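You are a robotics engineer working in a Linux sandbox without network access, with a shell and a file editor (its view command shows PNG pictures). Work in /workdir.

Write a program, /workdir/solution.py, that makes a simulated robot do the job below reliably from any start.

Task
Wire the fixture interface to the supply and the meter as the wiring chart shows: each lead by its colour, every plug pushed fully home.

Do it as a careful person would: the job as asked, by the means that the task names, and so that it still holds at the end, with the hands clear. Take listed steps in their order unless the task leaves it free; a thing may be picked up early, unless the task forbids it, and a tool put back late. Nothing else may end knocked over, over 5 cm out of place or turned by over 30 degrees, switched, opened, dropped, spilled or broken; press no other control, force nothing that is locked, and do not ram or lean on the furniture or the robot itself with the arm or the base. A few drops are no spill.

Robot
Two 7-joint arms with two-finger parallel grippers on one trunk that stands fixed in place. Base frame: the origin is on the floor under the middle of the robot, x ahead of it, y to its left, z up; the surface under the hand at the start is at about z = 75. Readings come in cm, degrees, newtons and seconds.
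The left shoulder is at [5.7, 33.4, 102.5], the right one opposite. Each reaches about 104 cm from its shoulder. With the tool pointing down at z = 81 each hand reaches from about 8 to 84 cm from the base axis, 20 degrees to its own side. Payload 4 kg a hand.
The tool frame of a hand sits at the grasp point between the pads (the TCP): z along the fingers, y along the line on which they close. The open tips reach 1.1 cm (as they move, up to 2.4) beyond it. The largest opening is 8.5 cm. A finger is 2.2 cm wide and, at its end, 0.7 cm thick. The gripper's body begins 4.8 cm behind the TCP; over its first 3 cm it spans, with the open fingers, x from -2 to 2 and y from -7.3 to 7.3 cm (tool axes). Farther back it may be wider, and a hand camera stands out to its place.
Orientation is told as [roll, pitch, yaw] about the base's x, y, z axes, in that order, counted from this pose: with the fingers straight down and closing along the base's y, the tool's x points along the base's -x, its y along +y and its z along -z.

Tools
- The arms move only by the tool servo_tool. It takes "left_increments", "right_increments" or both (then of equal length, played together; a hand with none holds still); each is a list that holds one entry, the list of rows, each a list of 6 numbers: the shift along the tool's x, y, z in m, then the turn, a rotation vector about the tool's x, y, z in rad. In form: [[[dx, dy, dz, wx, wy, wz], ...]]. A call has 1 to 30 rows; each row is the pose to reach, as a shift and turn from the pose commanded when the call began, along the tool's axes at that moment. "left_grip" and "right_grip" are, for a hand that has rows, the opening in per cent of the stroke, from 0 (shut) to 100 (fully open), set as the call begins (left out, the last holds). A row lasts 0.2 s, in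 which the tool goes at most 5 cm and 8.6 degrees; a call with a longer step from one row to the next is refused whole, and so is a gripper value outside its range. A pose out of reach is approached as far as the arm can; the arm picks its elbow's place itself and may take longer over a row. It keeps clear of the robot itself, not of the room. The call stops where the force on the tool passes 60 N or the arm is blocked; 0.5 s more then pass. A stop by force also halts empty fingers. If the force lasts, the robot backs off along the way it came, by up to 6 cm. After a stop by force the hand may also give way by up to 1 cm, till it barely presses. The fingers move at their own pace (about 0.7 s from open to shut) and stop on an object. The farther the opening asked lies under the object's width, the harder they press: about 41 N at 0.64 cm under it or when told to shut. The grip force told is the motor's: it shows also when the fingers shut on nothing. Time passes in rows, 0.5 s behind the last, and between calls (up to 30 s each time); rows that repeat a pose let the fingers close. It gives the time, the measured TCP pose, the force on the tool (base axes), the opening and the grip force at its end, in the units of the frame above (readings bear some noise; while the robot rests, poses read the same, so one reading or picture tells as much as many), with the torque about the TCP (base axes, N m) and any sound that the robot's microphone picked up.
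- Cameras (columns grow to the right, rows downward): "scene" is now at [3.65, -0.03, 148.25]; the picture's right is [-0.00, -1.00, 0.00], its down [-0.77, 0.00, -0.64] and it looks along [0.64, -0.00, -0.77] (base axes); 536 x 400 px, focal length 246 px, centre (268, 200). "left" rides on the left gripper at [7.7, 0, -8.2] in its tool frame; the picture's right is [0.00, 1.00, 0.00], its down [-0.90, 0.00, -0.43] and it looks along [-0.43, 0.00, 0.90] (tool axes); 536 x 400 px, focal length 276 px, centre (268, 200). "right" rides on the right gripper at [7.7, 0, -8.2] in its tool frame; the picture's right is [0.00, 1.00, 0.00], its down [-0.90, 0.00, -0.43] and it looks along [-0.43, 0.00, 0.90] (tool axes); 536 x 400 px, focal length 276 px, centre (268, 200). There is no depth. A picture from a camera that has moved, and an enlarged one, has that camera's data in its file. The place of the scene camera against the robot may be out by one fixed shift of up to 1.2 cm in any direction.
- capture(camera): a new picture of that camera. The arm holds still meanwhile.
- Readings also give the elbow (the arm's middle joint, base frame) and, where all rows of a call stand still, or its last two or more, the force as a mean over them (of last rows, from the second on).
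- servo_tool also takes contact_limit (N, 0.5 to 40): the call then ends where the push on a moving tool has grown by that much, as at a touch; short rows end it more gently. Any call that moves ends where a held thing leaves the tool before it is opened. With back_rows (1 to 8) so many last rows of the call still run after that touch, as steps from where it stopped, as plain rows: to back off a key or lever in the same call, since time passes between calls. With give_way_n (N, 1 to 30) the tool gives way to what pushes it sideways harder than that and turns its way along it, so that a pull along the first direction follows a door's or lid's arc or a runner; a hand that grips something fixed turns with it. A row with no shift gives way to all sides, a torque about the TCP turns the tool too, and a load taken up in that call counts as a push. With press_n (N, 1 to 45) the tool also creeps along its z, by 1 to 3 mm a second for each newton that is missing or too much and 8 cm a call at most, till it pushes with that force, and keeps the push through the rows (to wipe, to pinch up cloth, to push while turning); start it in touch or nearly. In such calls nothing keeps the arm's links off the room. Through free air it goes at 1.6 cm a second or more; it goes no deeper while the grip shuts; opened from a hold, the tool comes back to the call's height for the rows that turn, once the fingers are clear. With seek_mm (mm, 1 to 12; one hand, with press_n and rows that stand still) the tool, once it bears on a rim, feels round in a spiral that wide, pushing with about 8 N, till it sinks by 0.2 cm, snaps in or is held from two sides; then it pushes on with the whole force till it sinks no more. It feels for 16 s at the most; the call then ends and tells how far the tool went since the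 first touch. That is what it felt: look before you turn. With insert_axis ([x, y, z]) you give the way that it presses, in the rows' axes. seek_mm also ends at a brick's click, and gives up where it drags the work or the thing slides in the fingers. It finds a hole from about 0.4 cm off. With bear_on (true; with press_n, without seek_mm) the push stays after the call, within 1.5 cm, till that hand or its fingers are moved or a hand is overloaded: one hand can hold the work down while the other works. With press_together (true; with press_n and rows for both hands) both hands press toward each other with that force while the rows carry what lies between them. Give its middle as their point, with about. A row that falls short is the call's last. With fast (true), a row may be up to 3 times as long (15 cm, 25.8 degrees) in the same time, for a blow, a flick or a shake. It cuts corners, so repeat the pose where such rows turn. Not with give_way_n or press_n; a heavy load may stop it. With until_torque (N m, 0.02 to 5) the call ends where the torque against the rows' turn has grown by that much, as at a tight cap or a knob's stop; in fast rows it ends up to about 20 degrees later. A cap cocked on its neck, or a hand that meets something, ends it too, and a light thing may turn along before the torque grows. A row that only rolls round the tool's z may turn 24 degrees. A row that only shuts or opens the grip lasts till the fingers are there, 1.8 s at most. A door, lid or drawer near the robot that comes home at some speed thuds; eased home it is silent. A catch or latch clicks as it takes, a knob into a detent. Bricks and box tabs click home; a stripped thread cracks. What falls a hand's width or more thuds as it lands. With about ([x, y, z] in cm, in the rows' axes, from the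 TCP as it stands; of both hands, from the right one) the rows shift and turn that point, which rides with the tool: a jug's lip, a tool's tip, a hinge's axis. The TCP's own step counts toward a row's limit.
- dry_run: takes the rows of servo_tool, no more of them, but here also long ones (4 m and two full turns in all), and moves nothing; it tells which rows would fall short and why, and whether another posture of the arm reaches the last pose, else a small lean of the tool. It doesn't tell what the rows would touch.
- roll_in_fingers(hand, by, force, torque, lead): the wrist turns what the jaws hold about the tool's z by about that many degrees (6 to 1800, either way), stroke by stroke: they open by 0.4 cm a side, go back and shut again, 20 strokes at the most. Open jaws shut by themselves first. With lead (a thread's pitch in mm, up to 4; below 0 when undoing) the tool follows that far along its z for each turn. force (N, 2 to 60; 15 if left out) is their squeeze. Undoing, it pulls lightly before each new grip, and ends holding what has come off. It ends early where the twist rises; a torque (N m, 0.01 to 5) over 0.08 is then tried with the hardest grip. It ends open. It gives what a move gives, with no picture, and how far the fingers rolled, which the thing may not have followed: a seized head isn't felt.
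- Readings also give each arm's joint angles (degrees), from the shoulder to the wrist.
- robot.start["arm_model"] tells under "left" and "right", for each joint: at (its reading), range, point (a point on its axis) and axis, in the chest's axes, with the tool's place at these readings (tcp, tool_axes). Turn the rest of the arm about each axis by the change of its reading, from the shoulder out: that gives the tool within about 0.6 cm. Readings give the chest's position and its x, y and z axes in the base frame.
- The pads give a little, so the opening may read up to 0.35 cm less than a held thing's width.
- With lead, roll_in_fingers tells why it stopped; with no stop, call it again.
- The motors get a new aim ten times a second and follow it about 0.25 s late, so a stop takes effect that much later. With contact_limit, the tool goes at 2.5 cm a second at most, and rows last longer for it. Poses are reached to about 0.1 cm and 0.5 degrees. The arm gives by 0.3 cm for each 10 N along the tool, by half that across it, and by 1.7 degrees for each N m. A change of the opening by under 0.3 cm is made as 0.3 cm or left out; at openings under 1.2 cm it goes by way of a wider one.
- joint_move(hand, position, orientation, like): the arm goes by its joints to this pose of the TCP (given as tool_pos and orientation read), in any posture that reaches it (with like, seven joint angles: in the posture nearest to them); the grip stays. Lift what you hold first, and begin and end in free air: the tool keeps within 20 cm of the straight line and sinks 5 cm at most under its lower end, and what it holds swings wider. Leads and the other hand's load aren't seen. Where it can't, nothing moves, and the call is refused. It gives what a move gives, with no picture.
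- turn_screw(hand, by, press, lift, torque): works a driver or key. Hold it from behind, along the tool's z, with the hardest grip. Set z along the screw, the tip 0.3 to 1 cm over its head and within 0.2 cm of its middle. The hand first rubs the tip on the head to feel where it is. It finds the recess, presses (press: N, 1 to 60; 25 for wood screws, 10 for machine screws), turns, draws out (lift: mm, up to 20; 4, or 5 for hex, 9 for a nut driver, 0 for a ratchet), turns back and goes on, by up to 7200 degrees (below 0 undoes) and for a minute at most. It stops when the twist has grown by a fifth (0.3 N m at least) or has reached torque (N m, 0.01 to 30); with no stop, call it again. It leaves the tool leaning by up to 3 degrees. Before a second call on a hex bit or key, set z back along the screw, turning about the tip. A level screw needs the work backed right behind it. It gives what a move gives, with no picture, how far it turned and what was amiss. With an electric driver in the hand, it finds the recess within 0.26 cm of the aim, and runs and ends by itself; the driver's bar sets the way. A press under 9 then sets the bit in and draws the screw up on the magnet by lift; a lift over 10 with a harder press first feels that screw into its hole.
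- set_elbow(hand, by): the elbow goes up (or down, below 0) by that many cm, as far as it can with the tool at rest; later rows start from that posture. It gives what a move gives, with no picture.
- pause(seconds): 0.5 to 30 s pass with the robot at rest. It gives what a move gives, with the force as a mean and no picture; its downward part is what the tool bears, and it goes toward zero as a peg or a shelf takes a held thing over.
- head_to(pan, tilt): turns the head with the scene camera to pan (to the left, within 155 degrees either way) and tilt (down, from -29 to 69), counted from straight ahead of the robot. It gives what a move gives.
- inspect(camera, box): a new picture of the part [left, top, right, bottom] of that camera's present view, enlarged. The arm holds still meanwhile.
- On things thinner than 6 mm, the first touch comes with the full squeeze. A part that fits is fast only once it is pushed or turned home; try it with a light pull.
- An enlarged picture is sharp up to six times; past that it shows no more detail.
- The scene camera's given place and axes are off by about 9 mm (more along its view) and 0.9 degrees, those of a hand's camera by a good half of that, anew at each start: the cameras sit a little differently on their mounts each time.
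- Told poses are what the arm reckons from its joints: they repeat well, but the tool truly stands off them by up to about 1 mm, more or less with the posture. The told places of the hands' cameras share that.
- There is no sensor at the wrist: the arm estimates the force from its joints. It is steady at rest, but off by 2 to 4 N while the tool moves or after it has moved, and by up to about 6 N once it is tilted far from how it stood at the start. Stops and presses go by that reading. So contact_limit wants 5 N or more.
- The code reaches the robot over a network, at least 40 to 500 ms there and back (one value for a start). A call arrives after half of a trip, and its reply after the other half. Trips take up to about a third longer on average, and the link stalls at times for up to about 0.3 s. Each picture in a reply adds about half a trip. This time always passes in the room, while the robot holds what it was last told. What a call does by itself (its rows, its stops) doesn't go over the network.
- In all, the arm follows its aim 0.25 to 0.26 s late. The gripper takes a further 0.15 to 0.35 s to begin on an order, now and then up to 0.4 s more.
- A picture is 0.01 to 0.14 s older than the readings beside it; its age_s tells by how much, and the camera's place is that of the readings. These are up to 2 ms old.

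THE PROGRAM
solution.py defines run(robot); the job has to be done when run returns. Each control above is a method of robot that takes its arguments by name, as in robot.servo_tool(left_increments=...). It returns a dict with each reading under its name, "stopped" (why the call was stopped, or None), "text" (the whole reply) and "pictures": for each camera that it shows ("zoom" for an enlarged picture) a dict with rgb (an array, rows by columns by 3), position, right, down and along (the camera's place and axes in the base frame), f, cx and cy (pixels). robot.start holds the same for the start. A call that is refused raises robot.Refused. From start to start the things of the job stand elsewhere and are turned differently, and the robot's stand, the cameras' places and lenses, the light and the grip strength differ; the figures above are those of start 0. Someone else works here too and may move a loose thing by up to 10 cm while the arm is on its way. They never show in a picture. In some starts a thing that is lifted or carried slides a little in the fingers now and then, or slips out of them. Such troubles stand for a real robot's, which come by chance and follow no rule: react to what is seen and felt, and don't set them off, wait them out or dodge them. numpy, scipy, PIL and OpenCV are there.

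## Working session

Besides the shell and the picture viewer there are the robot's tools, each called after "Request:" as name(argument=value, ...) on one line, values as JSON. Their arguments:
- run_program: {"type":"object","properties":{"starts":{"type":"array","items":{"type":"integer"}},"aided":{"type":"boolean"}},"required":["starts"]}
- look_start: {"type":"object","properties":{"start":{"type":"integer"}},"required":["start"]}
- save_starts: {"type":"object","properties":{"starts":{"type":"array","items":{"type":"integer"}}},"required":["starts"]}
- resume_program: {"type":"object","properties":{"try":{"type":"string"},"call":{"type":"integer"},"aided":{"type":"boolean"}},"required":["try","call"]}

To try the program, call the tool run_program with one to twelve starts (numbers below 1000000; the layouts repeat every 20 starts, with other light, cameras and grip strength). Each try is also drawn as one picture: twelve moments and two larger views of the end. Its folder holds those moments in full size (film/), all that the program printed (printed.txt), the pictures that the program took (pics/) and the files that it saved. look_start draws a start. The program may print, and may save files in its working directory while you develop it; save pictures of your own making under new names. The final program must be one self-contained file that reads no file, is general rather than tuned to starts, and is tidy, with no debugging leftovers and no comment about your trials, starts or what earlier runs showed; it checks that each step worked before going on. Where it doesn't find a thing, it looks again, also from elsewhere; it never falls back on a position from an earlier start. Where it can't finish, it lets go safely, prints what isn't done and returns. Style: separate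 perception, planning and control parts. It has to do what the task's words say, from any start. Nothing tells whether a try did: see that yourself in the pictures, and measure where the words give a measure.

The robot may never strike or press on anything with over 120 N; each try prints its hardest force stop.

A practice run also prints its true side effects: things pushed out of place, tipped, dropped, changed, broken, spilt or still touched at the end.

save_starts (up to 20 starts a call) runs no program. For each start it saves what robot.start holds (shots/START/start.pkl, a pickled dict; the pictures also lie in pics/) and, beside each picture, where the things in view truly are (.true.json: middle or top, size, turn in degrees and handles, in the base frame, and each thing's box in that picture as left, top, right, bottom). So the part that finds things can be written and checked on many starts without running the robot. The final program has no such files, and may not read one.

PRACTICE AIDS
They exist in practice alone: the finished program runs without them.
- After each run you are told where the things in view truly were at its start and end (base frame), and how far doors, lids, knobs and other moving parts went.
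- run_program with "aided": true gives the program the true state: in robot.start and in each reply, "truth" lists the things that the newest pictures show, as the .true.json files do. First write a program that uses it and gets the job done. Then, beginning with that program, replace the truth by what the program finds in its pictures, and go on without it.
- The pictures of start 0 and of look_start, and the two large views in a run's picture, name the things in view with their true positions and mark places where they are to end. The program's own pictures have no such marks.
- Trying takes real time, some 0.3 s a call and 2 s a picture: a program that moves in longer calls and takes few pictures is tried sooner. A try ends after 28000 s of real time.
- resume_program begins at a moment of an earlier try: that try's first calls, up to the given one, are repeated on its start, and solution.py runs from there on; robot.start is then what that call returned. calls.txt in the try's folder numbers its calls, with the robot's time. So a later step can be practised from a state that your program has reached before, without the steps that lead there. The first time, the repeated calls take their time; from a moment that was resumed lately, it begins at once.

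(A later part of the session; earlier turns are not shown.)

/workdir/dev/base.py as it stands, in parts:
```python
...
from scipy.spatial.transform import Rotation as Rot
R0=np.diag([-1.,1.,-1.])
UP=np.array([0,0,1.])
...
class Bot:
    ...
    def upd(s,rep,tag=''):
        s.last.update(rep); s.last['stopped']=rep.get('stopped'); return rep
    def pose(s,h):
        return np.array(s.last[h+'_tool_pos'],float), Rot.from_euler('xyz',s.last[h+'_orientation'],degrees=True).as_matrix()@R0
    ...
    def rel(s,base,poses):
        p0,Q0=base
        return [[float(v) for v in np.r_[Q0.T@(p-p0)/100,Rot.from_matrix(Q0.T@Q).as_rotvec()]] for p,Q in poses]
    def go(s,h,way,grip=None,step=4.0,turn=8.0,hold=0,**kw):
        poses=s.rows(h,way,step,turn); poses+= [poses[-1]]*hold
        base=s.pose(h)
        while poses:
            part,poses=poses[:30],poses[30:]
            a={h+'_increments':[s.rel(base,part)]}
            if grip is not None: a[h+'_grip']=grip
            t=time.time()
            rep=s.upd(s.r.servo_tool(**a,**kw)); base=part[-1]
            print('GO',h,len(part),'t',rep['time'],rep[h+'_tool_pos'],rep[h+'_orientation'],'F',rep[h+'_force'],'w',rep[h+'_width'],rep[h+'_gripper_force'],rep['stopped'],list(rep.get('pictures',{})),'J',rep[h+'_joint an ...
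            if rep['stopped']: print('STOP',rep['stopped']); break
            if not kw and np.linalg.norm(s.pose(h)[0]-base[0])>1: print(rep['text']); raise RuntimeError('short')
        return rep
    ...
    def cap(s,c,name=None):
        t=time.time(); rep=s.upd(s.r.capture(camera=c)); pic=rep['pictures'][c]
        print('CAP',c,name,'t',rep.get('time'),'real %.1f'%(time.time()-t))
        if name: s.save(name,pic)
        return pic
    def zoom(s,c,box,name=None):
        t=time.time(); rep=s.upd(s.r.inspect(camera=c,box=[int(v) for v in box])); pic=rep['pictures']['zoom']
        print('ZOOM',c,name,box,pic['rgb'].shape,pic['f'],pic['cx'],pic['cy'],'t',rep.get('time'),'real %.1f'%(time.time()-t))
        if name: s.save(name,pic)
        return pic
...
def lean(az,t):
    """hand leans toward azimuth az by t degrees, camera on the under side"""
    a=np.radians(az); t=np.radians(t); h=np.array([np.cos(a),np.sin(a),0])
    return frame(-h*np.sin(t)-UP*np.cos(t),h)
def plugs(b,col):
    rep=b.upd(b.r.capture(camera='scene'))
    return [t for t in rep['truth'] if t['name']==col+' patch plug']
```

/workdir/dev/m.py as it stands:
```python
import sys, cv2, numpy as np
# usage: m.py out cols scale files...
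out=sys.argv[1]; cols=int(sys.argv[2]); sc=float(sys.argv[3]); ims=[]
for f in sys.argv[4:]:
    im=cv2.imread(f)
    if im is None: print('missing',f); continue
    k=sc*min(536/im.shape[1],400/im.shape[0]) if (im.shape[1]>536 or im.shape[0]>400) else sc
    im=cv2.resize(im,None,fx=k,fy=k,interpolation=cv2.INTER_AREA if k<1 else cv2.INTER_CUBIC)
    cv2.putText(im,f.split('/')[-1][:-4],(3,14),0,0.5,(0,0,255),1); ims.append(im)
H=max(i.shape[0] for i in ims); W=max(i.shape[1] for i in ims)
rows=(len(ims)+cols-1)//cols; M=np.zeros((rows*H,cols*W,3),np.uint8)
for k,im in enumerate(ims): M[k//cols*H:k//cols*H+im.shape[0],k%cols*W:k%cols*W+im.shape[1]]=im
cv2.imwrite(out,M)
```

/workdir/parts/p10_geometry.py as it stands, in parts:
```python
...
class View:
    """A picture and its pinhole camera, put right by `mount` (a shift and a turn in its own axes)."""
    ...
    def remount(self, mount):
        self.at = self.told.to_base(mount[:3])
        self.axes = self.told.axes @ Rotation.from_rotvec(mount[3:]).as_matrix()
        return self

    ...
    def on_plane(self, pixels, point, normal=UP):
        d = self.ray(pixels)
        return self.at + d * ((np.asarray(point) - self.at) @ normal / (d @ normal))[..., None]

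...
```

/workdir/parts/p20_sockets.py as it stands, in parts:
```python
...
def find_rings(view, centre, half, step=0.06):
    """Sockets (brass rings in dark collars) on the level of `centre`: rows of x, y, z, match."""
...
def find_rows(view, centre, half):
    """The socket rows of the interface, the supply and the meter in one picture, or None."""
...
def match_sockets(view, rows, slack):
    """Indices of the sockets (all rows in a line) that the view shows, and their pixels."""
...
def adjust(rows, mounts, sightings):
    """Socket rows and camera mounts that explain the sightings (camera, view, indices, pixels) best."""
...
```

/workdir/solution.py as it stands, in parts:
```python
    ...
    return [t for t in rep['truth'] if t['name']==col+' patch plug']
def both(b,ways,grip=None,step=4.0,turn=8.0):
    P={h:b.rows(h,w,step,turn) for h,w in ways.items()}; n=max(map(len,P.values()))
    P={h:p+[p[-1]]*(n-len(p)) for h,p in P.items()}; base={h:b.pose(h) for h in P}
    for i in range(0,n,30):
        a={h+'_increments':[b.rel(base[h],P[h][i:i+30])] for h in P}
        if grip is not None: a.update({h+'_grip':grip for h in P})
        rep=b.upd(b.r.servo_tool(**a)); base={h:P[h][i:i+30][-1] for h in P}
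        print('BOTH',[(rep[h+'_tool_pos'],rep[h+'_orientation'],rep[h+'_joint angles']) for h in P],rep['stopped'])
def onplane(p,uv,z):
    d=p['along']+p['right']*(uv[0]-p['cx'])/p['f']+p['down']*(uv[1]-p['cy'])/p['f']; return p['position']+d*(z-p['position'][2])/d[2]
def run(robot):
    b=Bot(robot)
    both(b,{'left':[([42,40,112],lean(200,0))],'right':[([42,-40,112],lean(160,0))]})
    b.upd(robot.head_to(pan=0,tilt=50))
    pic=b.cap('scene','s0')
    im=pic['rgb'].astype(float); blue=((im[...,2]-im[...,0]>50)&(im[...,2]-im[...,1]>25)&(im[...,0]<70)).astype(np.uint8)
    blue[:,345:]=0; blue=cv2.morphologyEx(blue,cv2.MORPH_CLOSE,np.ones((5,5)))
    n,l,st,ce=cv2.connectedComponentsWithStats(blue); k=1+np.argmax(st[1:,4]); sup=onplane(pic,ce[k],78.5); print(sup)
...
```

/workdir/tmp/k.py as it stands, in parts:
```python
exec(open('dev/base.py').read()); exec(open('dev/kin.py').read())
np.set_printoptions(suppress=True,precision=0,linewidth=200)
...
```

```bash
cd /workdir; cat > tmp/c.py <<'E'
import sys,pickle,time
for f in ('p00_head','p10_geometry','p20_sockets'): exec(open(f'parts/{f}.py').read())
np.set_printoptions(suppress=True,precision=2,linewidth=200)
for d in sys.argv[1:]:
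  def L(n): return pickle.load(open(f'{d}/{n}.pkl','rb'))['pic']
  v=View(L('s1')); c=v.on_plane([268,200],[0,0,79.8]); t=time.time()
  rows0=find_rows(v,c,(20,28))
  for n in ('right0','right3','left0'):
    r=find_rings(View(L(n)),c,(14,24)); print(n,np.sort(r[:,3])[::-1][:24])
  for SOCKET_PITCH,ks in ((3.4,range(8)),(3.4,(0,1,3,4)),(3.4,(0,3,5,6))):
    S=[('scene',v,*match_sockets(v.remount(np.zeros(6)),rows0,1))]; m={c:np.zeros(6) for c in ('scene','left','right')}; rows=rows0
    for h in ('left','right'):
        for k in ks:
            w=View(L(f'{h}{k}'),m[h]); S.append((h,w,*match_sockets(w,rows,3.0 if k==0 else 1.6)))
            rows,m,err=adjust(rows,m,S)
    print(SOCKET_PITCH,[len(s[2]) for s in S],'err %.4f'%err,[(r.middle,round(float(r.heading),2)) for r in rows.values()])
    print('   ',[(c,x[:3],np.degrees(x[3:])) for c,x in m.items()])
E
python3 tmp/c.py runs/005_start0 runs/005_start11 | sed 's/array//g'
```

```text
right0 [0.94 0.93 0.92 0.92 0.92 0.92 0.92 0.92 0.91 0.91 0.91 0.91 0.91 0.9  0.89 0.89 0.89 0.8  0.79 0.73 0.68 0.68 0.63 0.52]
right3 [0.95 0.95 0.94 0.94 0.94 0.94 0.93 0.93 0.93 0.92 0.92 0.92 0.91 0.91 0.91 0.89 0.86 0.83 0.8  0.77 0.76 0.71 0.69 0.64]
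left0 [0.98 0.98 0.98 0.98 0.98 0.97 0.97 0.97 0.97 0.96 0.96 0.96 0.96 0.96 0.95 0.95 0.94 0.8  0.77 0.77 0.77 0.72 0.7  0.7 ]
3.4 [18, 16, 16, 14, 17, 18, 15, 17, 15, 8, 10, 0, 0, 0, 14, 3, 1] err 0.0307 [(([59.71,  3.85, 79.86]), 1.58), (([71.45, 13.13, 79.86]), 1.47), (([71.3 , -6.48, 79.86]), 6.86)]
    [('scene', ([ 2.5 , -0.37, -0.24]), ([-0.6 , -0.21, -1.54])), ('left', ([ 0.03,  0.3 , -0.8 ]), ([ 0.21,  0.59, -1.87])), ('right', ([-4.15, -0.8 ,  2.05]), ([-3.79,  2.  , -1.01]))]
3.4 [18, 16, 16, 17, 18, 8, 17, 18, 18] err 0.0127 [(([59.49,  4.04, 79.81]), -0.27), (([71.52, 12.97, 79.81]), -0.24), (([70.75, -6.65, 79.81]), 5.18)]
    [('scene', ([ 0.88, -0.06, -0.44]), ([-0.63,  0.73, -0.14])), ('left', ([ 0.28,  0.36, -0.81]), ([ 0.38,  0.09, -0.12])), ('right', ([-0.18, -0.32,  1.5 ]), ([0.04, 0.28, 0.38]))]
3.4 [18, 16, 17, 15, 17, 8, 18, 16, 18] err 0.0132 [(([59.47,  4.05, 79.85]), -0.39), (([71.54, 12.96, 79.85]), -0.41), (([70.72, -6.68, 79.85]), 5.02)]
    [('scene', ([ 0.74,  0.  , -0.55]), ([-0.59,  0.82, -0.03])), ('left', ([ 0.3 ,  0.24, -0.92]), ([0.15, 0.05, 0.01])), ('right', ([-0.16, -0.25,  1.42]), ([0.15, 0.17, 0.52]))]
right0 [0.96 0.96 0.95 0.95 0.95 0.95 0.95 0.95 0.94 0.94 0.94 0.94 0.94 0.94 0.93 0.93 0.93 0.91 0.8  0.79 0.77 0.69 0.68 0.67]
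right3 [0.98 0.97 0.97 0.97 0.96 0.96 0.95 0.95 0.94 0.93 0.91 0.91 0.9  0.88 0.83 0.8  0.71 0.7  0.67]
left0 [0.96 0.95 0.95 0.94 0.94 0.94 0.94 0.94 0.93 0.93 0.93 0.93 0.93 0.92 0.92 0.92 0.92 0.91 0.77 0.74 0.71 0.6  0.51]
3.4 [18, 18, 18, 17, 17, 18, 18, 18, 18, 18, 14, 12, 14, 17, 16, 17, 13] err 0.0221 [(([44.5 , -5.98, 79.79]), -0.1), (([54.7 ,  4.82, 79.79]), -5.07), (([ 55.34, -16.31,  79.79]), 6.21)]
    [('scene', ([-0.33,  0.4 ,  0.54]), ([-0.31,  0.07, -0.01])), ('left', ([ 0.17, -0.25, -0.44]), ([ 0.31, -0.34,  0.14])), ('right', ([-0.12, -0.55,  0.57]), ([ 0.12,  0.02, -0.24]))]
3.4 [18, 18, 18, 17, 18, 18, 14, 14, 17] err 0.0176 [(([44.51, -5.98, 79.8 ]), -0.01), (([54.7 ,  4.82, 79.8 ]), -5.06), (([ 55.36, -16.29,  79.8 ]), 6.26)]
    [('scene', ([-0.28,  0.36,  0.56]), ([-0.33,  0.02, -0.06])), ('left', ([ 0.13, -0.28, -0.43]), ([ 0.24, -0.26,  0.09])), ('right', ([-0.11, -0.44,  0.6 ]), ([ 0.37,  0.04, -0.32]))]
3.4 [18, 18, 17, 18, 18, 18, 14, 16, 17] err 0.0105 [(([44.51, -5.99, 79.72]), -0.1), (([54.7 ,  4.79, 79.72]), -5.05), (([ 55.34, -16.31,  79.72]), 6.21)]
    [('scene', ([-0.33,  0.35,  0.65]), ([-0.37,  0.08, -0.01])), ('left', ([ 0.16, -0.27, -0.33]), ([ 0.28, -0.3 ,  0.14])), ('right', ([-0.1 , -0.55,  0.65]), ([ 0.15,  0.01, -0.25]))]
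```

```bash
cd /workdir; python3 - <<'E'
s=open('dev/base.py').read()
s=s.replace("R0=np.diag","import builtins\ndef print(*a):\n    with open('log.txt','a') as f: builtins.print(*a,file=f)\nR0=np.diag",1)
s=s.replace("print('STOP',rep['stopped']); break","print('STOP',rep['stopped'][:60]); break").replace("rep['stopped'],list(rep.get('pictures',{})),'J',rep[h+'_joint angles'],'real %.1f'%(time.time()-t))","'J',[int(j) for j in rep[h+'_joint angles']])")
s+='''
def both(b,ways,grip=None,step=4.0,turn=8.0):
    P={h:b.rows(h,w,step,turn) for h,w in ways.items()}; n=max(map(len,P.values()))
    P={h:[p[min(len(p)-1,int(np.ceil((i+1)*len(p)/n))-1)] for i in range(n)] for h,p in P.items()}; base={h:b.pose(h) for h in P}
    for i in range(0,n,30):
        a={h+'_increments':[b.rel(base[h],P[h][i:i+30])] for h in P}
        if grip is not None: a.update({h+'_grip':grip for h in P})
        rep=b.upd(b.r.servo_tool(**a)); base={h:P[h][i:i+30][-1] for h in P}
        print('BOTH',[(rep[h+'_tool_pos'],rep[h+'_orientation'],[int(j) for j in rep[h+'_joint angles']]) for h in P],rep['stopped'])
def watch(b,col,n):
    for i in range(n):
        P=plugs(b,col); print('  ',[(p['centre'],p.get('yaw'),p.get('tilt')) for p in P])
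    return P
def lv(az): return np.array([np.cos(np.radians(az)),np.sin(np.radians(az)),0])
def row(c,hd,n): return np.array([*c,79.8])-np.outer(np.arange(n)-(n-1)/2,lv(hd+90))*3.4
IF=row((59.49,4.04),-0.3,10); SU=row((71.52,12.97),-0.3,4); ME=row((70.75,-6.65),5.1,4)
'''
open('dev/base.py','w').write(s)
E
cat > dev/e4.py <<'E'
def fetch(b,col,k):
    P=watch(b,col,1)
    c=np.array(P[k]['centre']); c[2]=75.65; az=P[k]['yaw']+90; a=lv(az); th=52
    Q=lean(az,-th)
    g=c-a*(0.17+1.65)+UP*1.83
    b.go('left',[(g+[0,0,8],Q)],grip=33)
    b.go('left',[(g+[0,0,1],Q)]); b.go('left',[(g,Q)],step=0.5)
    b.go('left',[(None,None)],grip=0,hold=3)
    assert b.last['left_width']>1
    b.cap('left',col+'_a2')
    b.go('left',[(g+[0,3,14],Q),([54,30,112],lean(270,0)),(None,lean(0,0)),(None,lean(90,0))],step=3)
    b.upd(b.r.pause(seconds=4))
    P=watch(b,col,2); b.cap('scene',col+'_a3')
    low=np.array(min((p['centre'] for p in P),key=lambda c:c[2])); assert low[2]>83
    Qr=lean(200,40); h=lv(20)
    g=low+UP*(0.17+1.65)-h*1.4
    b.go('right',[(g-h*8,Qr)],grip=45)
    b.cap('right',col+'_a4')
    b.go('right',[(g,Qr)],step=2)
    b.cap('right',col+'_a6'); watch(b,col,1)
    b.go('right',[(None,None)],grip=0,hold=3)
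    assert b.last['right_width']>1
    b.zoom('right',[218,230,318,330],col+'_a7'); watch(b,col,1)
def hover(b,col,s1,s2):
    Ql=lean(90,38); Qr=lean(180,40)
    tl=-lv(270)*1.83+UP*4.4; tr=-lv(0)*1.4+UP*4.4
    both(b,{'left':[(s1+tl+[-3,3,14],Ql)],'right':[(s2+tr+[-3,3,8],Qr)]},step=2,turn=4)
    both(b,{'left':[(s1+tl+UP*3,Ql)],'right':[(s2+tr+UP*3,Qr)]},step=2,turn=4)
    b.cap('scene',col+'_h0'); b.zoom('scene',[170,110,290,220],col+'_h0z'); b.cap('left',col+'_h1'); b.cap('right',col+'_h2'); watch(b,col,1)
    b.zoom('left',[200,200,336,340],col+'_h1z');b.zoom('right',[200,200,336,340],col+'_h2z')
def run(robot):
    b=Bot(robot)
    b.go('right',[([38,-15,105],lean(170,40))])
    fetch(b,'black',0)
    hover(b,'black',SU[3],IF[1])
E
cat dev/base.py dev/e4.py > solution.py; cat > dev/last.sh <<'E'
cd /workdir; cd $(ls -d runs/* | sort | tail -1)
E
```

```text
(no output)
```

Request:
run_program(starts=[0], aided=true)

```text
start 0: the program ran to its end; ended at 41 s after 30 calls; force stops 0; side effects: patch black a is still touched; patch black b is still touched; picture: runs/006_start0/film.png
truly, at the start (base frame, cm): yellow patch lead middle [71.4, 40.5, 75.3]; yellow patch plug middle [67.6, 32.4, 75.6], turned 169.0 degrees; yellow patch plug middle [71.8, 31.6, 75.6], turned 169.0 degrees; red patch lead middle [50.2, 37.8, 75.3]; red patch plug middle [47.6, 29.2, 75.6], turned 177.0 degrees; red patch plug middle [51.8, 29.0, 75.6], turned 177.0 degrees; orange patch lead middle [77.1, 39.1, 75.3]; orange patch plug middle [75.6, 30.3, 75.6], turned -176.0 degrees; orange patch plug middle [79.8, 30.6, 75.6], turned -176.0 degrees; black patch lead middle [57.0, 37.7, 75.3]; black patch plug middle [58.2, 28.9, 75.6], turned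 -159.0 degrees; black patch plug middle [62.1, 30.4, 75.6], turned -159.0 degrees; blue patch lead middle [70.7, -29.2, 75.3]; blue patch plug middle [67.5, -20.8, 75.6], turned 7.0 degrees; blue patch plug middle [71.6, -20.3, 75.6], turned 7.0 degrees; green patch lead middle [49.1, -32.2, 75.4]
truly, at the end (base frame, cm): yellow patch lead middle [71.4, 40.5, 75.3]; yellow patch plug middle [67.6, 32.4, 75.6], turned 169.0 degrees; yellow patch plug middle [71.8, 31.6, 75.6], turned 169.0 degrees; red patch lead middle [50.2, 37.8, 75.3]; red patch plug middle [47.6, 29.2, 75.6], turned 177.0 degrees; red patch plug middle [51.8, 29.0, 75.6], turned 177.0 degrees; orange patch lead middle [77.1, 39.1, 75.3]; orange patch plug middle [75.6, 30.3, 75.6], turned -176.0 degrees; orange patch plug middle [79.8, 30.6, 75.6], turned -176.0 degrees; black patch lead middle [64.6, 8.8, 88.7]; black patch plug middle [71.5, 8.0, 85.3], turned 0.0 degrees; black patch plug middle [59.6, 15.9, 85.2], turned 138.0 degrees; blue patch plug middle [67.5, -20.8, 75.6], turned 7.0 degrees; blue patch plug middle [71.6, -20.3, 75.6], turned 7.0 degrees; green patch lead middle [49.1, -32.2, 75.4]; green patch plug middle [48.4, -23.0, 75.6], turned -8.0 degrees
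```

```bash
. /workdir/dev/last.sh; pwd; grep -vE "^CAP|^ZOOM" log.txt | cut -c1-200; python3 ../../dev/m.py ../../tmp/a.png 3 1 black_a[2367].png black_h0z.png black_h1.png black_h2.png black_h1z.png black_h2z.png; tail -1 calls.txt
```

```text
/workdir/runs/006_start0
GO right 6 t 2.0 [38.01, -14.93, 105.06] [0.0, -40.1, -9.8] F [1.3, -1.9, 0.6] w 8.53 0.0 J [23, -3, -34, 122, 45, 52, 86]
   [([58.2, 28.9, 75.6], -159.0, 90), ([62.1, 30.4, 75.6], -159.0, 90)]
GO left 15 t 6.2 [57.47, 30.66, 85.48] [0.2, 52.0, 111.2] F [-0.9, -0.1, 2.4] w 2.76 0.1 J [-54, 59, -48, 99, -20, 36, 108]
GO left 2 t 7.3 [57.67, 30.55, 78.57] [0.1, 52.1, 111.1] F [-0.7, 1.1, 2.4] w 2.76 0.1 J [-53, 68, -46, 99, -17, 31, 113]
GO left 3 t 8.7 [57.51, 30.67, 77.4] [0.1, 52.0, 111.1] F [-0.5, 1.4, 2.5] w 2.76 0.0 J [-53, 69, -46, 99, -17, 30, 113]
GO left 4 t 10.8 [57.5, 30.66, 77.41] [-0.7, 52.2, 110.5] F [-0.7, 1.3, 2.6] w 1.27 40.6 J [-53, 69, -46, 99, -17, 29, 114]
GO left 30 t 17.8 [54.2, 29.82, 111.98] [-0.2, -0.1, -142.8] F [-0.1, 1.5, 0.4] w 1.33 40.7 J [0, 24, -7, 62, 3, 93, -43]
GO left 7 t 19.9 [54.21, 29.8, 111.97] [-0.2, 0.3, -90.3] F [-0.7, 0.4, -0.7] w 1.33 41.1 J [5, 23, 3, 62, -1, 93, -92]
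   [([54.2, 29.6, 109.3], -1.0, 38), ([54.6, 25.1, 86.8], 161.0, 5)]
   [([54.2, 29.6, 109.3], -1.0, 38), ([53.2, 25.3, 86.8], 158.0, 6)]
GO right 11 t 28.8 [44.51, 22.15, 88.62] [0.2, -40.1, 19.9] F [-0.6, -1.8, 2.8] w 3.85 0.0 J [47, 48, -34, 87, 82, 52, 75]
GO right 4 t 30.6 [51.83, 24.74, 88.71] [0.2, -39.8, 19.8] F [-0.6, -2.7, 0.6] w 3.85 0.1 J [44, 54, -35, 74, 79, 52, 89]
   [([54.2, 29.6, 109.3], -1.0, 38), ([53.4, 24.5, 86.8], 159.0, 4)]
GO right 4 t 33.3 [51.9, 24.78, 88.66] [0.1, -40.0, 19.9] F [-0.2, -1.8, 1.6] w 1.85 40.6 J [44, 54, -35, 74, 79, 51, 89]
   [([54.2, 29.6, 109.3], -1.0, 38), ([53.2, 25.3, 86.7], 158.0, 0)]
BOTH [([68.54, 12.71, 98.27], [0.1, -38.0, -89.7], [-2, 49, -9, 54, -31, 76, -86]), ([55.07, 18.96, 92.26], [-0.1, -39.9, 0.0], [45, 53, -32, 67, 71, 65, 83])] None
BOTH [([71.53, 9.67, 87.22], [0.1, -38.0, -90.2], [0, 60, -9, 51, -32, 68, -82]), ([58.2, 15.85, 87.14], [-0.1, -39.9, 0.0], [41, 55, -31, 72, 76, 58, 78])] None
   [([71.5, 8.0, 85.3], 0.0, 0), ([59.6, 15.9, 85.2], 138.0, 1)]
30 41.2 s inspect
```

View /workdir/tmp/a.png

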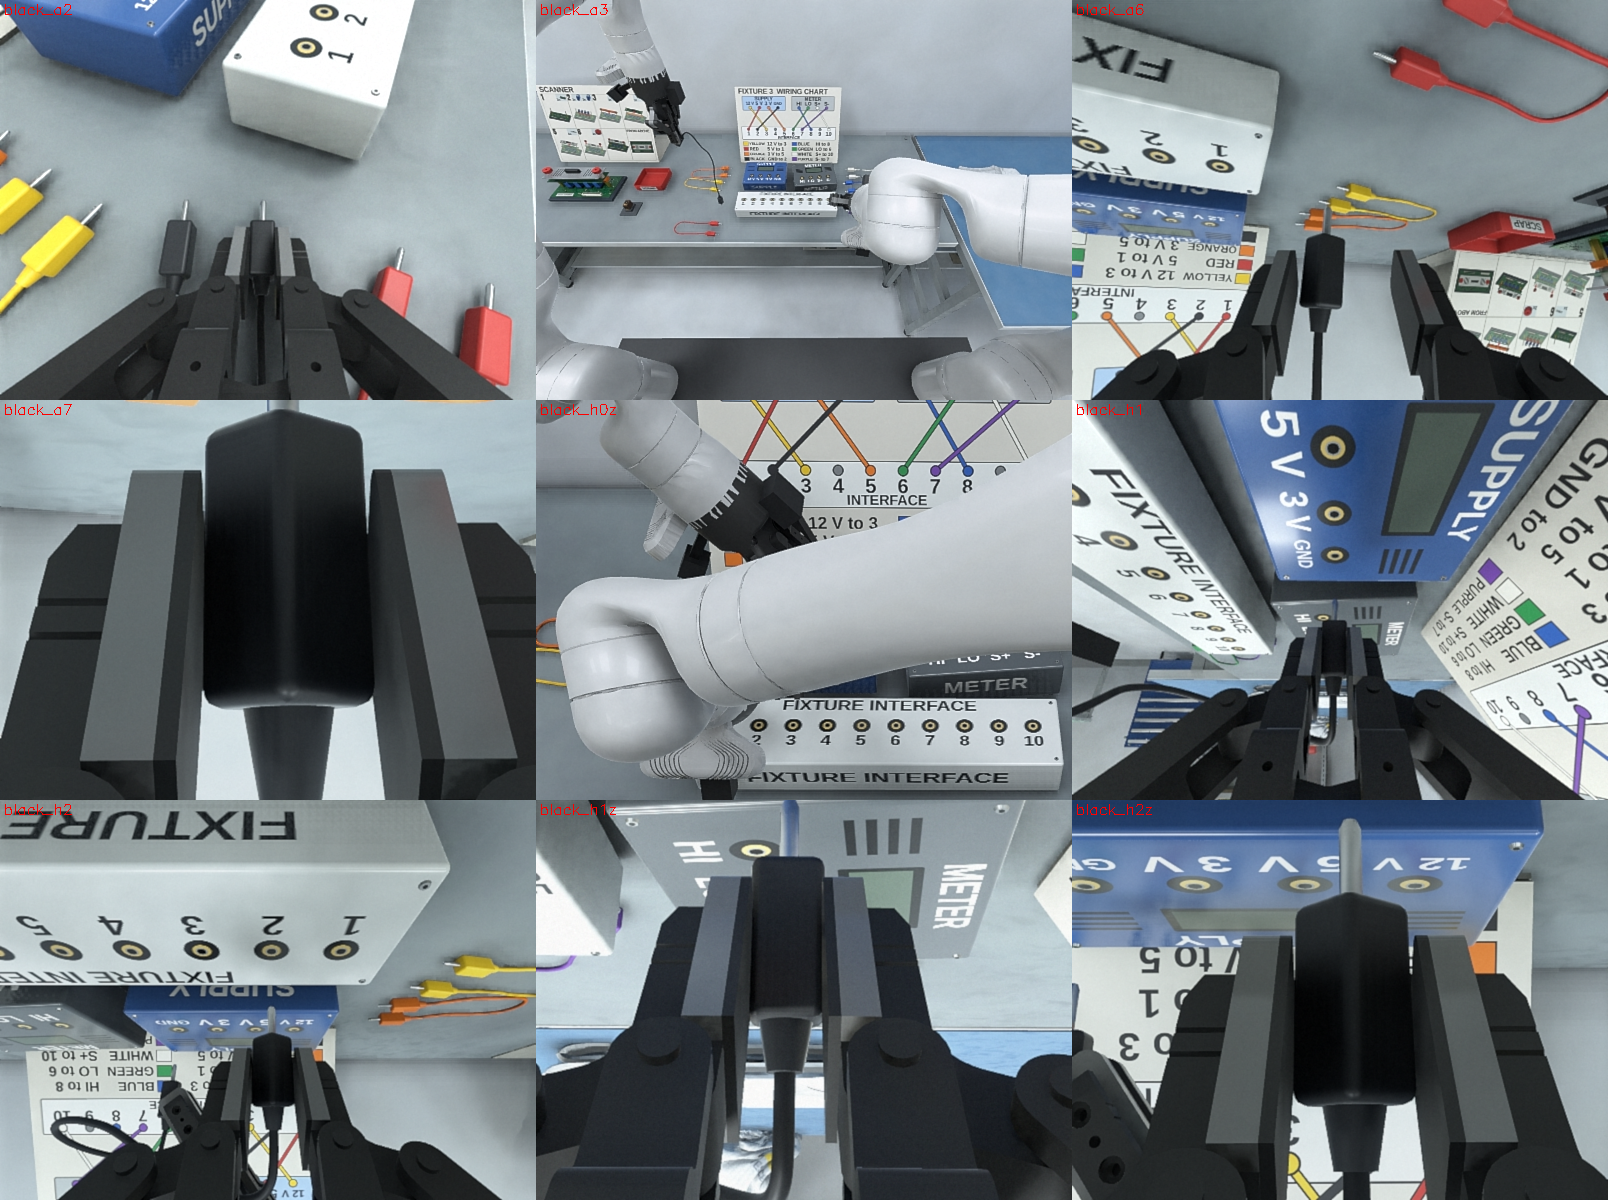

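```bash
cd /workdir; cat > dev/e5.py <<'E'
def probe(b,h,off,depth,lim=8):
    p,Q=b.pose(h); p0=p.copy()
    b.go(h,[(p+off,Q)],step=1)
    b.go(h,[(p+off-UP*depth,Q)],step=0.15,contact_limit=lim)
    print('PROBE',h,off,'sank',round(p0[2]-b.pose(h)[0][2],2),b.last[h+'_force'], [l for l in b.last['text'].split('\n') if 'sound' in l or 'hear' in l]); watch(b,'black',1)
    b.go(h,[(b.pose(h)[0]*[1,1,0]+p0*[0,0,1],Q)],step=1)
    b.go(h,[(p0,Q)],step=1)
def run(robot):
    b=Bot(robot)
    both(b,{h:[(b.pose(h)[0]-UP*2.5,None)] for h in ('left','right')},step=1)
    b.zoom('left',[200,180,336,280],'l0');b.zoom('right',[200,180,336,280],'r0'); watch(b,'black',1)
    for d in (0.6,0.4,0.3,0.2,0.1):
        probe(b,'left',np.array([d,-0.1,0]),1.1)
    for d in (0.4,0.25):
        probe(b,'right',np.array([d,0,0]),1.1)
    for h in ('left','right'):
        p,Q=b.pose(h); p=p+([0,-0.1,0] if h=='left' else 0)
        b.go(h,[(p,Q)])
        for i in range(1,14):
            b.go(h,[(p-UP*0.2*i,Q)],hold=2,contact_limit=40)
            if i in(3,8,13): b.zoom(h,[200,180,336,280],f'{h}{i}')
            if i>6: watch(b,'black',1)
            for l in b.last['text'].split('\n')[18:]:
                if not l.startswith(('chest','head')) and 'joints allow' not in l: print(l)
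E
cat dev/base.py dev/e5.py > solution.py
```

```text
(no output)
```

Request:
resume_program(try="006_start0", call=30, aided=true)

```text
start 0: the program ran to its end; ended at 126 s after 87 calls; force stops 0; side effects: patch interface is still touched; patch supply is still touched; patch black a is still touched; patch black b is still touched; picture: runs/007_start0/film.png
truly, at the start (base frame, cm): yellow patch lead middle [71.4, 40.5, 75.3]; yellow patch plug middle [67.6, 32.4, 75.6], turned 169.0 degrees; yellow patch plug middle [71.8, 31.6, 75.6], turned 169.0 degrees; red patch lead middle [50.2, 37.8, 75.3]; red patch plug middle [47.6, 29.2, 75.6], turned 177.0 degrees; red patch plug middle [51.8, 29.0, 75.6], turned 177.0 degrees; orange patch lead middle [77.1, 39.1, 75.3]; orange patch plug middle [75.6, 30.3, 75.6], turned -176.0 degrees; orange patch plug middle [79.8, 30.6, 75.6], turned -176.0 degrees; black patch lead middle [57.0, 37.7, 75.3]; black patch plug middle [58.2, 28.9, 75.6], turned -159.0 degrees; black patch plug middle [62.1, 30.4, 75.6], turned -159.0 degrees; blue patch lead middle [70.7, -29.2, 75.3]; blue patch plug middle [67.5, -20.8, 75.6], turned 7.0 degrees; blue patch plug middle [71.6, -20.3, 75.6], turned 7.0 degrees; green patch lead middle [49.1, -32.2, 75.4]
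truly, at the end (base frame, cm): yellow patch lead middle [71.4, 40.5, 75.3]; yellow patch plug middle [67.6, 32.4, 75.6], turned 169.0 degrees; yellow patch plug middle [71.8, 31.6, 75.6], turned 169.0 degrees; red patch lead middle [50.2, 37.8, 75.3]; red patch plug middle [47.6, 29.2, 75.6], turned 177.0 degrees; red patch plug middle [51.8, 29.0, 75.6], turned 177.0 degrees; orange patch lead middle [77.1, 39.1, 75.3]; orange patch plug middle [75.6, 30.3, 75.6], turned -176.0 degrees; orange patch plug middle [79.8, 30.6, 75.6], turned -176.0 degrees; black patch lead middle [65.0, 9.3, 84.0]; black patch plug middle [71.6, 7.7, 81.6], turned -1.0 degrees; black patch plug middle [59.5, 15.9, 81.4], turned -180.0 degrees; blue patch plug middle [67.5, -20.8, 75.6], turned 7.0 degrees; blue patch plug middle [71.6, -20.3, 75.6], turned 7.0 degrees; green patch plug middle [48.4, -23.0, 75.6], turned -8.0 degrees; green patch plug middle [52.7, -24.3, 75.7], turned -9.0 degrees
```

```bash
. /workdir/dev/last.sh; pwd; grep -vE "^CAP|^ZOOM" log.txt | awk '/PROBE/{print;getline;print;next} {a[NR]=$0}' ; tail -62 log.txt | grep -vE "^CAP|^ZOOM" | sed 's/ J .*//' | cut -c1-160; python3 ../../dev/m.py ../../tmp/a.png 4 0.75 l0.png left3.png left8.png left13.png r0.png right3.png right8.png right13.png; tail -1 calls.txt
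```

```text
/workdir/runs/007_start0
PROBE left [ 0.6 -0.1  0. ] sank 0.47 [-2.6, -0.2, 2.5] []
   [([72.1, 7.9, 82.3], 0.0, 0), ([59.6, 15.9, 82.7], 138.0, 0)]
PROBE left [ 0.4 -0.1  0. ] sank 0.56 [-2.5, 0.7, 2.9] []
   [([72.0, 8.0, 82.3], 0.0, 0), ([59.6, 16.0, 82.7], 138.0, 0)]
PROBE left [ 0.3 -0.1  0. ] sank 0.57 [-4.4, 0.4, 6.8] []
   [([71.9, 8.0, 82.3], 0.0, 0), ([59.6, 16.0, 82.7], 138.0, 0)]
PROBE left [ 0.2 -0.1  0. ] sank 0.56 [-1.9, 0.2, 6.4] []
   [([71.9, 8.0, 82.3], 0.0, 0), ([59.6, 15.9, 82.7], 138.0, 0)]
PROBE left [ 0.1 -0.1  0. ] sank 0.57 [-3.0, 0.8, 6.3] []
   [([71.8, 7.9, 82.3], 0.0, 0), ([59.6, 16.0, 82.7], 138.0, 0)]
PROBE right [0.4 0.  0. ] sank 0.43 [1.2, -2.0, 1.3] []
   [([71.7, 8.1, 82.9], 0.0, 0), ([60.0, 16.0, 82.3], 138.0, 0)]
PROBE right [0.25 0.   0.  ] sank 0.49 [-0.6, -3.2, 1.6] []
   [([71.7, 8.1, 82.9], 0.0, 0), ([59.9, 15.9, 82.3], 138.0, 0)]
PROBE right [0.25 0.   0.  ] sank 0.49 [-0.6, -3.2, 1.6] []
   [([71.7, 8.1, 82.9], 0.0, 0), ([59.9, 15.9, 82.3], 138.0, 0)]
GO right 1 t 81.0 [58.41, 15.9, 84.67] [-0.1, -39.7, -0.2] F [-0.7, -2.4, 1.0] w 1.85 40.7
GO right 1 t 82.0 [58.19, 15.92, 84.8] [-0.1, -39.8, -0.2] F [0.0, -3.0, 1.0] w 1.85 40.8
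GO left 1 t 82.9 [71.72, 9.71, 84.86] [-0.4, -38.0, -89.8] F [-1.3, -0.8, 0.0] w 1.27 40.2
GO left 3 t 84.2 [71.7, 9.74, 84.65] [-0.4, -38.0, -89.7] F [-1.2, -0.9, 0.8] w 1.27 41.2
right_elbow: [32.61, -9.79, 125.48]
GO left 3 t 85.5 [71.7, 9.73, 84.53] [-0.4, -38.0, -89.7] F [-1.0, -0.8, 0.9] w 1.27 40.9
right_elbow: [32.6, -9.81, 125.4]
GO left 3 t 86.8 [71.73, 9.73, 84.31] [-0.4, -38.0, -89.7] F [-0.8, -0.7, 1.2] w 1.27 40.7
GO left 3 t 88.5 [71.76, 9.73, 84.22] [-0.4, -38.1, -89.8] F [-1.7, 0.0, 4.1] w 1.27 40.8
right_elbow: [32.6, -9.81, 125.4]
GO left 3 t 89.8 [71.76, 9.74, 84.22] [-0.4, -38.3, -89.9] F [-3.4, 0.8, 8.0] w 1.27 40.6
right_elbow: [32.6, -9.81, 125.4]
GO left 3 t 91.1 [71.73, 9.74, 84.21] [0.0, -38.3, -89.7] F [-3.7, 1.9, 14.9] w 1.27 41.1
right_elbow: [32.59, -9.79, 125.5]
GO left 3 t 92.5 [71.76, 9.73, 84.21] [-0.2, -38.2, -89.9] F [-6.7, 3.7, 23.5] w 1.27 40.7
   [([71.8, 8.0, 82.3], 0.0, 0), ([59.6, 15.9, 82.8], 138.0, 0)]
GO left 3 t 94.3 [71.81, 9.74, 84.2] [-0.4, -38.3, -89.7] F [-9.7, 5.0, 33.7] w 1.33 40.7
   [([71.8, 8.0, 82.3], 0.0, 1), ([59.6, 15.9, 82.9], 138.0, 0)]
GO left 3 t 96.4 [71.54, 9.49, 82.33] [-0.3, -38.0, -89.9] F [-8.3, 1.1, 27.3] w 1.33 40.6
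   [([71.6, 7.7, 81.6], -2.0, 5), ([59.6, 15.9, 82.8], 138.0, 0)]
GO left 3 t 98.2 [71.55, 9.49, 82.33] [-0.6, -38.0, -89.8] F [-8.1, -1.8, 19.9] w 1.33 40.9
   [([71.6, 7.7, 81.6], -2.0, 5), ([59.6, 15.9, 82.8], 138.0, 0)]
GO left 3 t 99.8 [71.57, 9.49, 82.33] [-0.9, -38.0, -89.7] F [-8.8, -4.0, 16.7] w 1.33 40.8
   [([71.6, 7.7, 81.6], -2.0, 5), ([59.6, 15.9, 82.8], 138.0, 0)]
GO left 3 t 101.4 [71.56, 9.49, 82.34] [-0.8, -37.9, -89.6] F [-10.2, -6.6, 13.9] w 1.33 40.5
   [([71.6, 7.7, 81.6], -1.0, 5), ([59.6, 15.9, 82.8], 138.0, 0)]
GO left 3 t 103.0 [71.55, 9.51, 82.33] [-0.6, -38.4, -89.8] F [-11.5, -8.3, 15.4] w 1.33 41.0
   [([71.6, 7.7, 81.6], -1.0, 5), ([59.6, 15.9, 82.8], 138.0, 0)]
GO right 1 t 104.6 [58.15, 15.93, 84.78] [-0.1, -39.8, -0.2] F [-1.0, -2.0, 1.3] w 1.85 41.1
GO right 3 t 105.9 [58.11, 15.9, 84.57] [-0.1, -39.8, -0.2] F [1.4, -1.7, 1.1] w 1.85 40.7
right_elbow: [32.61, -9.8, 125.4]
GO right 3 t 107.2 [58.22, 15.92, 84.42] [-0.1, -39.8, -0.2] F [1.1, -2.9, 1.3] w 1.85 40.8
right_elbow: [32.61, -9.7, 125.29]
GO right 3 t 108.5 [58.15, 16.0, 84.18] [-0.1, -39.8, -0.2] F [1.2, -1.8, 0.8] w 1.85 41.1
GO right 3 t 110.9 [58.09, 15.89, 84.03] [0.0, -39.8, -0.2] F [-0.8, -2.0, 1.3] w 1.85 40.7
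right_elbow: [32.69, -9.6, 125.1]
GO right 3 t 112.2 [58.1, 15.93, 83.96] [-0.3, -39.7, -0.1] F [-3.8, -5.3, 5.8] w 1.85 40.9
right_elbow: [32.72, -9.5, 125.01]
GO right 3 t 113.5 [58.12, 15.93, 83.75] [-0.1, -39.8, -0.2] F [-4.7, -5.1, 8.1] w 1.85 40.5
right_elbow: [32.7, -9.52, 124.91]
GO right 3 t 114.9 [58.15, 15.92, 83.4] [-0.1, -39.9, -0.2] F [-4.4, -5.8, 9.5] w 1.85 41.0
   [([71.6, 7.7, 81.6], -1.0, 5), ([59.6, 15.9, 81.5], 138.0, 2)]
GO right 3 t 116.5 [58.15, 15.92, 83.37] [-0.1, -39.9, -0.2] F [-5.1, -6.3, 10.8] w 1.85 40.5
   [([71.6, 7.7, 81.6], -1.0, 5), ([59.6, 15.9, 81.4], 138.0, 2)]
GO right 3 t 118.4 [58.19, 15.94, 83.35] [-0.2, -40.2, -0.3] F [-6.2, -8.6, 15.2] w 1.85 41.1
   [([71.6, 7.7, 81.6], -1.0, 5), ([59.6, 15.9, 81.4], 139.0, 3)]
GO right 3 t 120.0 [58.23, 15.94, 83.34] [-0.1, -40.1, -0.2] F [-7.8, -8.3, 20.1] w 1.85 40.6
   [([71.6, 7.7, 81.6], -1.0, 5), ([59.6, 15.9, 81.4], 139.0, 3)]
GO right 3 t 121.8 [58.28, 15.93, 83.3] [0.3, -40.4, -0.4] F [-8.9, -9.8, 27.6] w 1.85 41.1
   [([71.6, 7.7, 81.6], -1.0, 5), ([59.7, 15.9, 81.4], 141.0, 5)]
GO right 3 t 123.6 [58.36, 15.91, 82.37] [0.0, -39.9, -0.7] F [-5.9, -9.7, 27.2] w 1.33 41.2
   [([71.6, 7.7, 81.6], -1.0, 4), ([59.5, 15.9, 81.4], -180.0, 1)]
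GO right 3 t 125.2 [58.36, 15.91, 82.37] [-0.1, -40.0, -0.3] F [-4.3, -9.9, 28.2] w 1.33 40.5
   [([71.6, 7.7, 81.6], -1.0, 4), ([59.5, 15.9, 81.4], -180.0, 1)]
117 125.7 s capture
```

View /workdir/tmp/a.png

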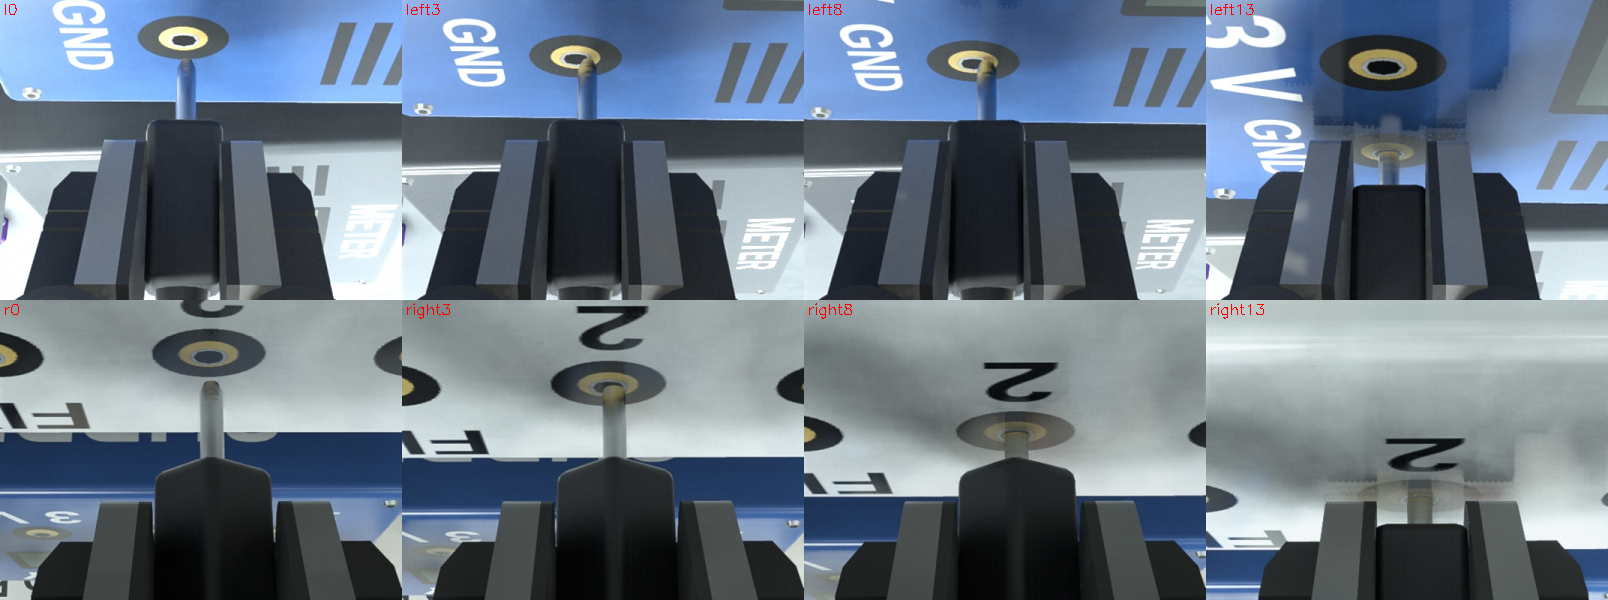

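```bash
cd /workdir; cat >> dev/base.py <<'E'
def extra(b):
    for l in b.last['text'].split('\n')[17:]:
        if not l.startswith(('chest','head','right_elbow')) and 'joints allow' not in l: print('   TXT',l)
def step(b,h,d,n=1,hold=0,**kw):
    Q=b.pose(h)[1]; v=Q.T@np.asarray(d,float)/100
    rows=[[float(x) for x in np.r_[v*(i+1)/n,0,0,0]] for i in range(n)]; rows+=[rows[-1]]*hold
    rep=b.upd(b.r.servo_tool(**{h+'_increments':[rows]},**kw))
    print('STEP',h,np.round(d,2),{k:v for k,v in kw.items() if k!='insert_axis'},rep['time'],rep[h+'_tool_pos'],rep[h+'_orientation'],'F',rep[h+'_force'],'T',rep[h+'_torque'],'w',rep[h+'_width']); extra(b)
def down(b,h): return [float(x) for x in b.pose(h)[1].T@-UP]
E
cat > dev/e5.py <<'E'
def run(robot):
    b=Bot(robot)
    step(b,'left',[0,-0.13,-2.7],4); step(b,'right',[-0.05,0.04,-2.6],4); watch(b,'black',1)
    for h in ('left','right'):
        b.zoom(h,[200,180,336,280],h+'0')
        step(b,h,[0,0,0],5,press_n=12,seek_mm=4,insert_axis=down(b,h)); watch(b,'black',1)
        b.zoom(h,[200,180,336,280],h+'1')
        step(b,h,[0,0,0],10,press_n=20,insert_axis=down(b,h)); watch(b,'black',1)
        b.zoom(h,[200,180,336,280],h+'2')
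        step(b,h,[0,0,0],10,press_n=28,insert_axis=down(b,h)); watch(b,'black',1)
        b.zoom(h,[200,180,336,280],h+'3')
        step(b,h,[0,0,0],5,**{h+'_grip':25}); watch(b,'black',1)
        b.zoom(h,[200,180,336,280],h+'4')
E
cat dev/base.py dev/e5.py > solution.py
```

```text
(no output)
```

Request:
resume_program(try="006_start0", call=30, aided=true)

```text
start 0: the program ran to its end; ended at 75 s after 29 calls; force stops 0; side effects: none; picture: runs/008_start0/film.png
truly, at the start (base frame, cm): yellow patch lead middle [71.4, 40.5, 75.3]; yellow patch plug middle [67.6, 32.4, 75.6], turned 169.0 degrees; yellow patch plug middle [71.8, 31.6, 75.6], turned 169.0 degrees; red patch lead middle [50.2, 37.8, 75.3]; red patch plug middle [47.6, 29.2, 75.6], turned 177.0 degrees; red patch plug middle [51.8, 29.0, 75.6], turned 177.0 degrees; orange patch lead middle [77.1, 39.1, 75.3]; orange patch plug middle [75.6, 30.3, 75.6], turned -176.0 degrees; orange patch plug middle [79.8, 30.6, 75.6], turned -176.0 degrees; black patch lead middle [57.0, 37.7, 75.3]; black patch plug middle [58.2, 28.9, 75.6], turned -159.0 degrees; black patch plug middle [62.1, 30.4, 75.6], turned -159.0 degrees; blue patch lead middle [70.7, -29.2, 75.3]; blue patch plug middle [67.5, -20.8, 75.6], turned 7.0 degrees; blue patch plug middle [71.6, -20.3, 75.6], turned 7.0 degrees; green patch lead middle [49.1, -32.2, 75.4]
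truly, at the end (base frame, cm): yellow patch lead middle [71.4, 40.5, 75.3]; yellow patch plug middle [67.6, 32.4, 75.6], turned 169.0 degrees; yellow patch plug middle [71.8, 31.6, 75.6], turned 169.0 degrees; red patch lead middle [50.2, 37.8, 75.3]; red patch plug middle [47.6, 29.2, 75.6], turned 177.0 degrees; orange patch lead middle [77.1, 39.1, 75.3]; orange patch plug middle [75.6, 30.3, 75.6], turned -176.0 degrees; orange patch plug middle [79.8, 30.6, 75.6], turned -176.0 degrees; black patch lead middle [64.6, 8.8, 84.0]; black patch plug middle [71.5, 7.9, 80.9], turned -1.0 degrees; black patch plug middle [59.5, 15.9, 80.9], turned 138.0 degrees; blue patch plug middle [67.5, -20.8, 75.6], turned 7.0 degrees; green patch lead middle [49.1, -32.2, 75.4]; green patch plug middle [48.4, -23.0, 75.6], turned -8.0 degrees; green patch plug middle [52.7, -24.3, 75.7], turned -9.0 degrees; purple patch lead middle [55.0, -28.6, 75.3]
```

```bash
. /workdir/dev/last.sh; pwd; grep -vE "^CAP|^ZOOM" log.txt | cut -c1-260; python3 ../../dev/m.py ../../tmp/a.png 5 0.6 left?.png right?.png; tail -1 calls.txt
```

```text
/workdir/runs/008_start0
STEP left [ 0.   -0.13 -2.7 ] {} 42.8 [71.53, 9.6, 84.48] [0.0, -38.0, -90.1] F [-0.8, -0.5, 1.1] T [0.15, -0.17, 0.19] w 1.27
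STEP right [-0.05  0.04 -2.6 ] {} 44.3 [58.15, 15.98, 84.58] [-0.2, -39.9, 0.1] F [0.1, -2.2, 0.1] T [0.34, 0.04, 0.31] w 1.85
   [([71.5, 7.8, 82.6], 0.0, 0), ([59.6, 16.0, 82.7], 138.0, 1)]
STEP left [0 0 0] {'press_n': 12, 'seek_mm': 4} 48.4 [71.52, 9.72, 83.3] [-0.2, -38.8, -90.5] F [-0.4, -0.9, 0.9] T [0.12, -0.16, 0.07] w 1.27
   TXT right_joint angles: [42.0, 57.5, -29.6, 73.3, 78.0, 57.0, 76.1]
   TXT the left tool went since the first touch: [0.01, 0.07, -0.55]
   TXT stopped in row 5 (left hand): it sank and bears again, or is held from two sides; the commanded pose is now the measured one
   [([71.5, 7.9, 81.4], -1.0, 1), ([59.6, 16.0, 82.6], 138.0, 0)]
STEP left [0 0 0] {'press_n': 20} 51.7 [71.52, 9.74, 82.78] [0.0, -39.4, -90.9] F [-7.8, 3.2, 20.7] T [0.06, 0.12, -0.03] w 1.27
   TXT right_joint angles: [42.0, 57.5, -29.6, 73.3, 78.0, 57.0, 76.1]
   TXT heard: snap
   [([71.5, 7.9, 80.9], -1.0, 1), ([59.5, 16.0, 82.7], 138.0, 0)]
STEP left [0 0 0] {'press_n': 28} 55.0 [71.54, 9.74, 82.76] [0.1, -39.7, -91.1] F [-10.5, 4.6, 27.0] T [-0.02, 0.17, -0.06] w 1.33
   TXT right_joint angles: [42.0, 57.5, -29.6, 73.3, 78.0, 57.0, 76.1]
   [([71.5, 7.9, 80.9], -1.0, 1), ([59.5, 16.0, 82.7], 138.0, 0)]
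STEP left [0 0 0] {'left_grip': 25} 58.5 [71.53, 9.74, 82.77] [0.1, -39.6, -91.1] F [-0.9, -0.3, 0.6] T [0.11, -0.15, 0.17] w 2.16
   TXT right_joint angles: [42.0, 57.5, -29.6, 73.3, 78.0, 57.0, 76.1]
   [([71.5, 7.9, 80.9], -1.0, 1), ([59.6, 16.0, 82.6], 138.0, 0)]
STEP right [0 0 0] {'press_n': 12, 'seek_mm': 4} 63.9 [58.05, 15.91, 83.32] [0.0, -40.5, -0.4] F [1.4, -3.2, -1.0] T [0.38, 0.12, 0.39] w 1.85
   TXT right_joint angles: [42.8, 58.4, -28.2, 74.2, 79.3, 56.1, 73.3]
   TXT the right tool went since the first touch: [-0.1, -0.04, -0.8]
   TXT stopped in row 5 (right hand): it sank and bears again, or is held from two sides; the commanded pose is now the measured one
   [([71.5, 7.9, 80.9], -1.0, 1), ([59.5, 15.9, 81.4], 138.0, 0)]
STEP right [0 0 0] {'press_n': 20} 67.2 [58.06, 15.93, 82.77] [0.1, -41.4, -0.7] F [-6.6, -8.4, 20.8] T [0.04, 0.24, 0.22] w 1.85
   TXT right_joint angles: [43.5, 58.9, -27.2, 74.5, 80.4, 55.7, 71.4]
   TXT heard: snap
   [([71.5, 7.9, 80.9], -1.0, 1), ([59.5, 15.9, 80.9], 138.0, 0)]
STEP right [0 0 0] {'press_n': 28} 70.5 [58.09, 15.94, 82.74] [0.1, -41.9, -0.9] F [-8.8, -10.5, 27.8] T [-0.02, 0.11, 0.2] w 1.85
   TXT right_joint angles: [43.9, 58.9, -26.8, 74.7, 80.9, 55.7, 70.7]
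   [([71.5, 7.9, 80.9], -1.0, 1), ([59.5, 15.9, 80.9], 138.0, 1)]
STEP right [0 0 0] {'right_grip': 25} 74.2 [58.09, 15.93, 82.75] [0.2, -41.9, -0.9] F [0.4, -1.0, 1.8] T [0.13, 0.3, 0.25] w 2.08
   TXT right_joint angles: [44.0, 58.8, -26.6, 74.9, 80.8, 55.6, 70.5]
   [([71.5, 7.9, 80.9], -1.0, 1), ([59.5, 15.9, 80.9], 138.0, 1)]
59 74.8 s inspect
```

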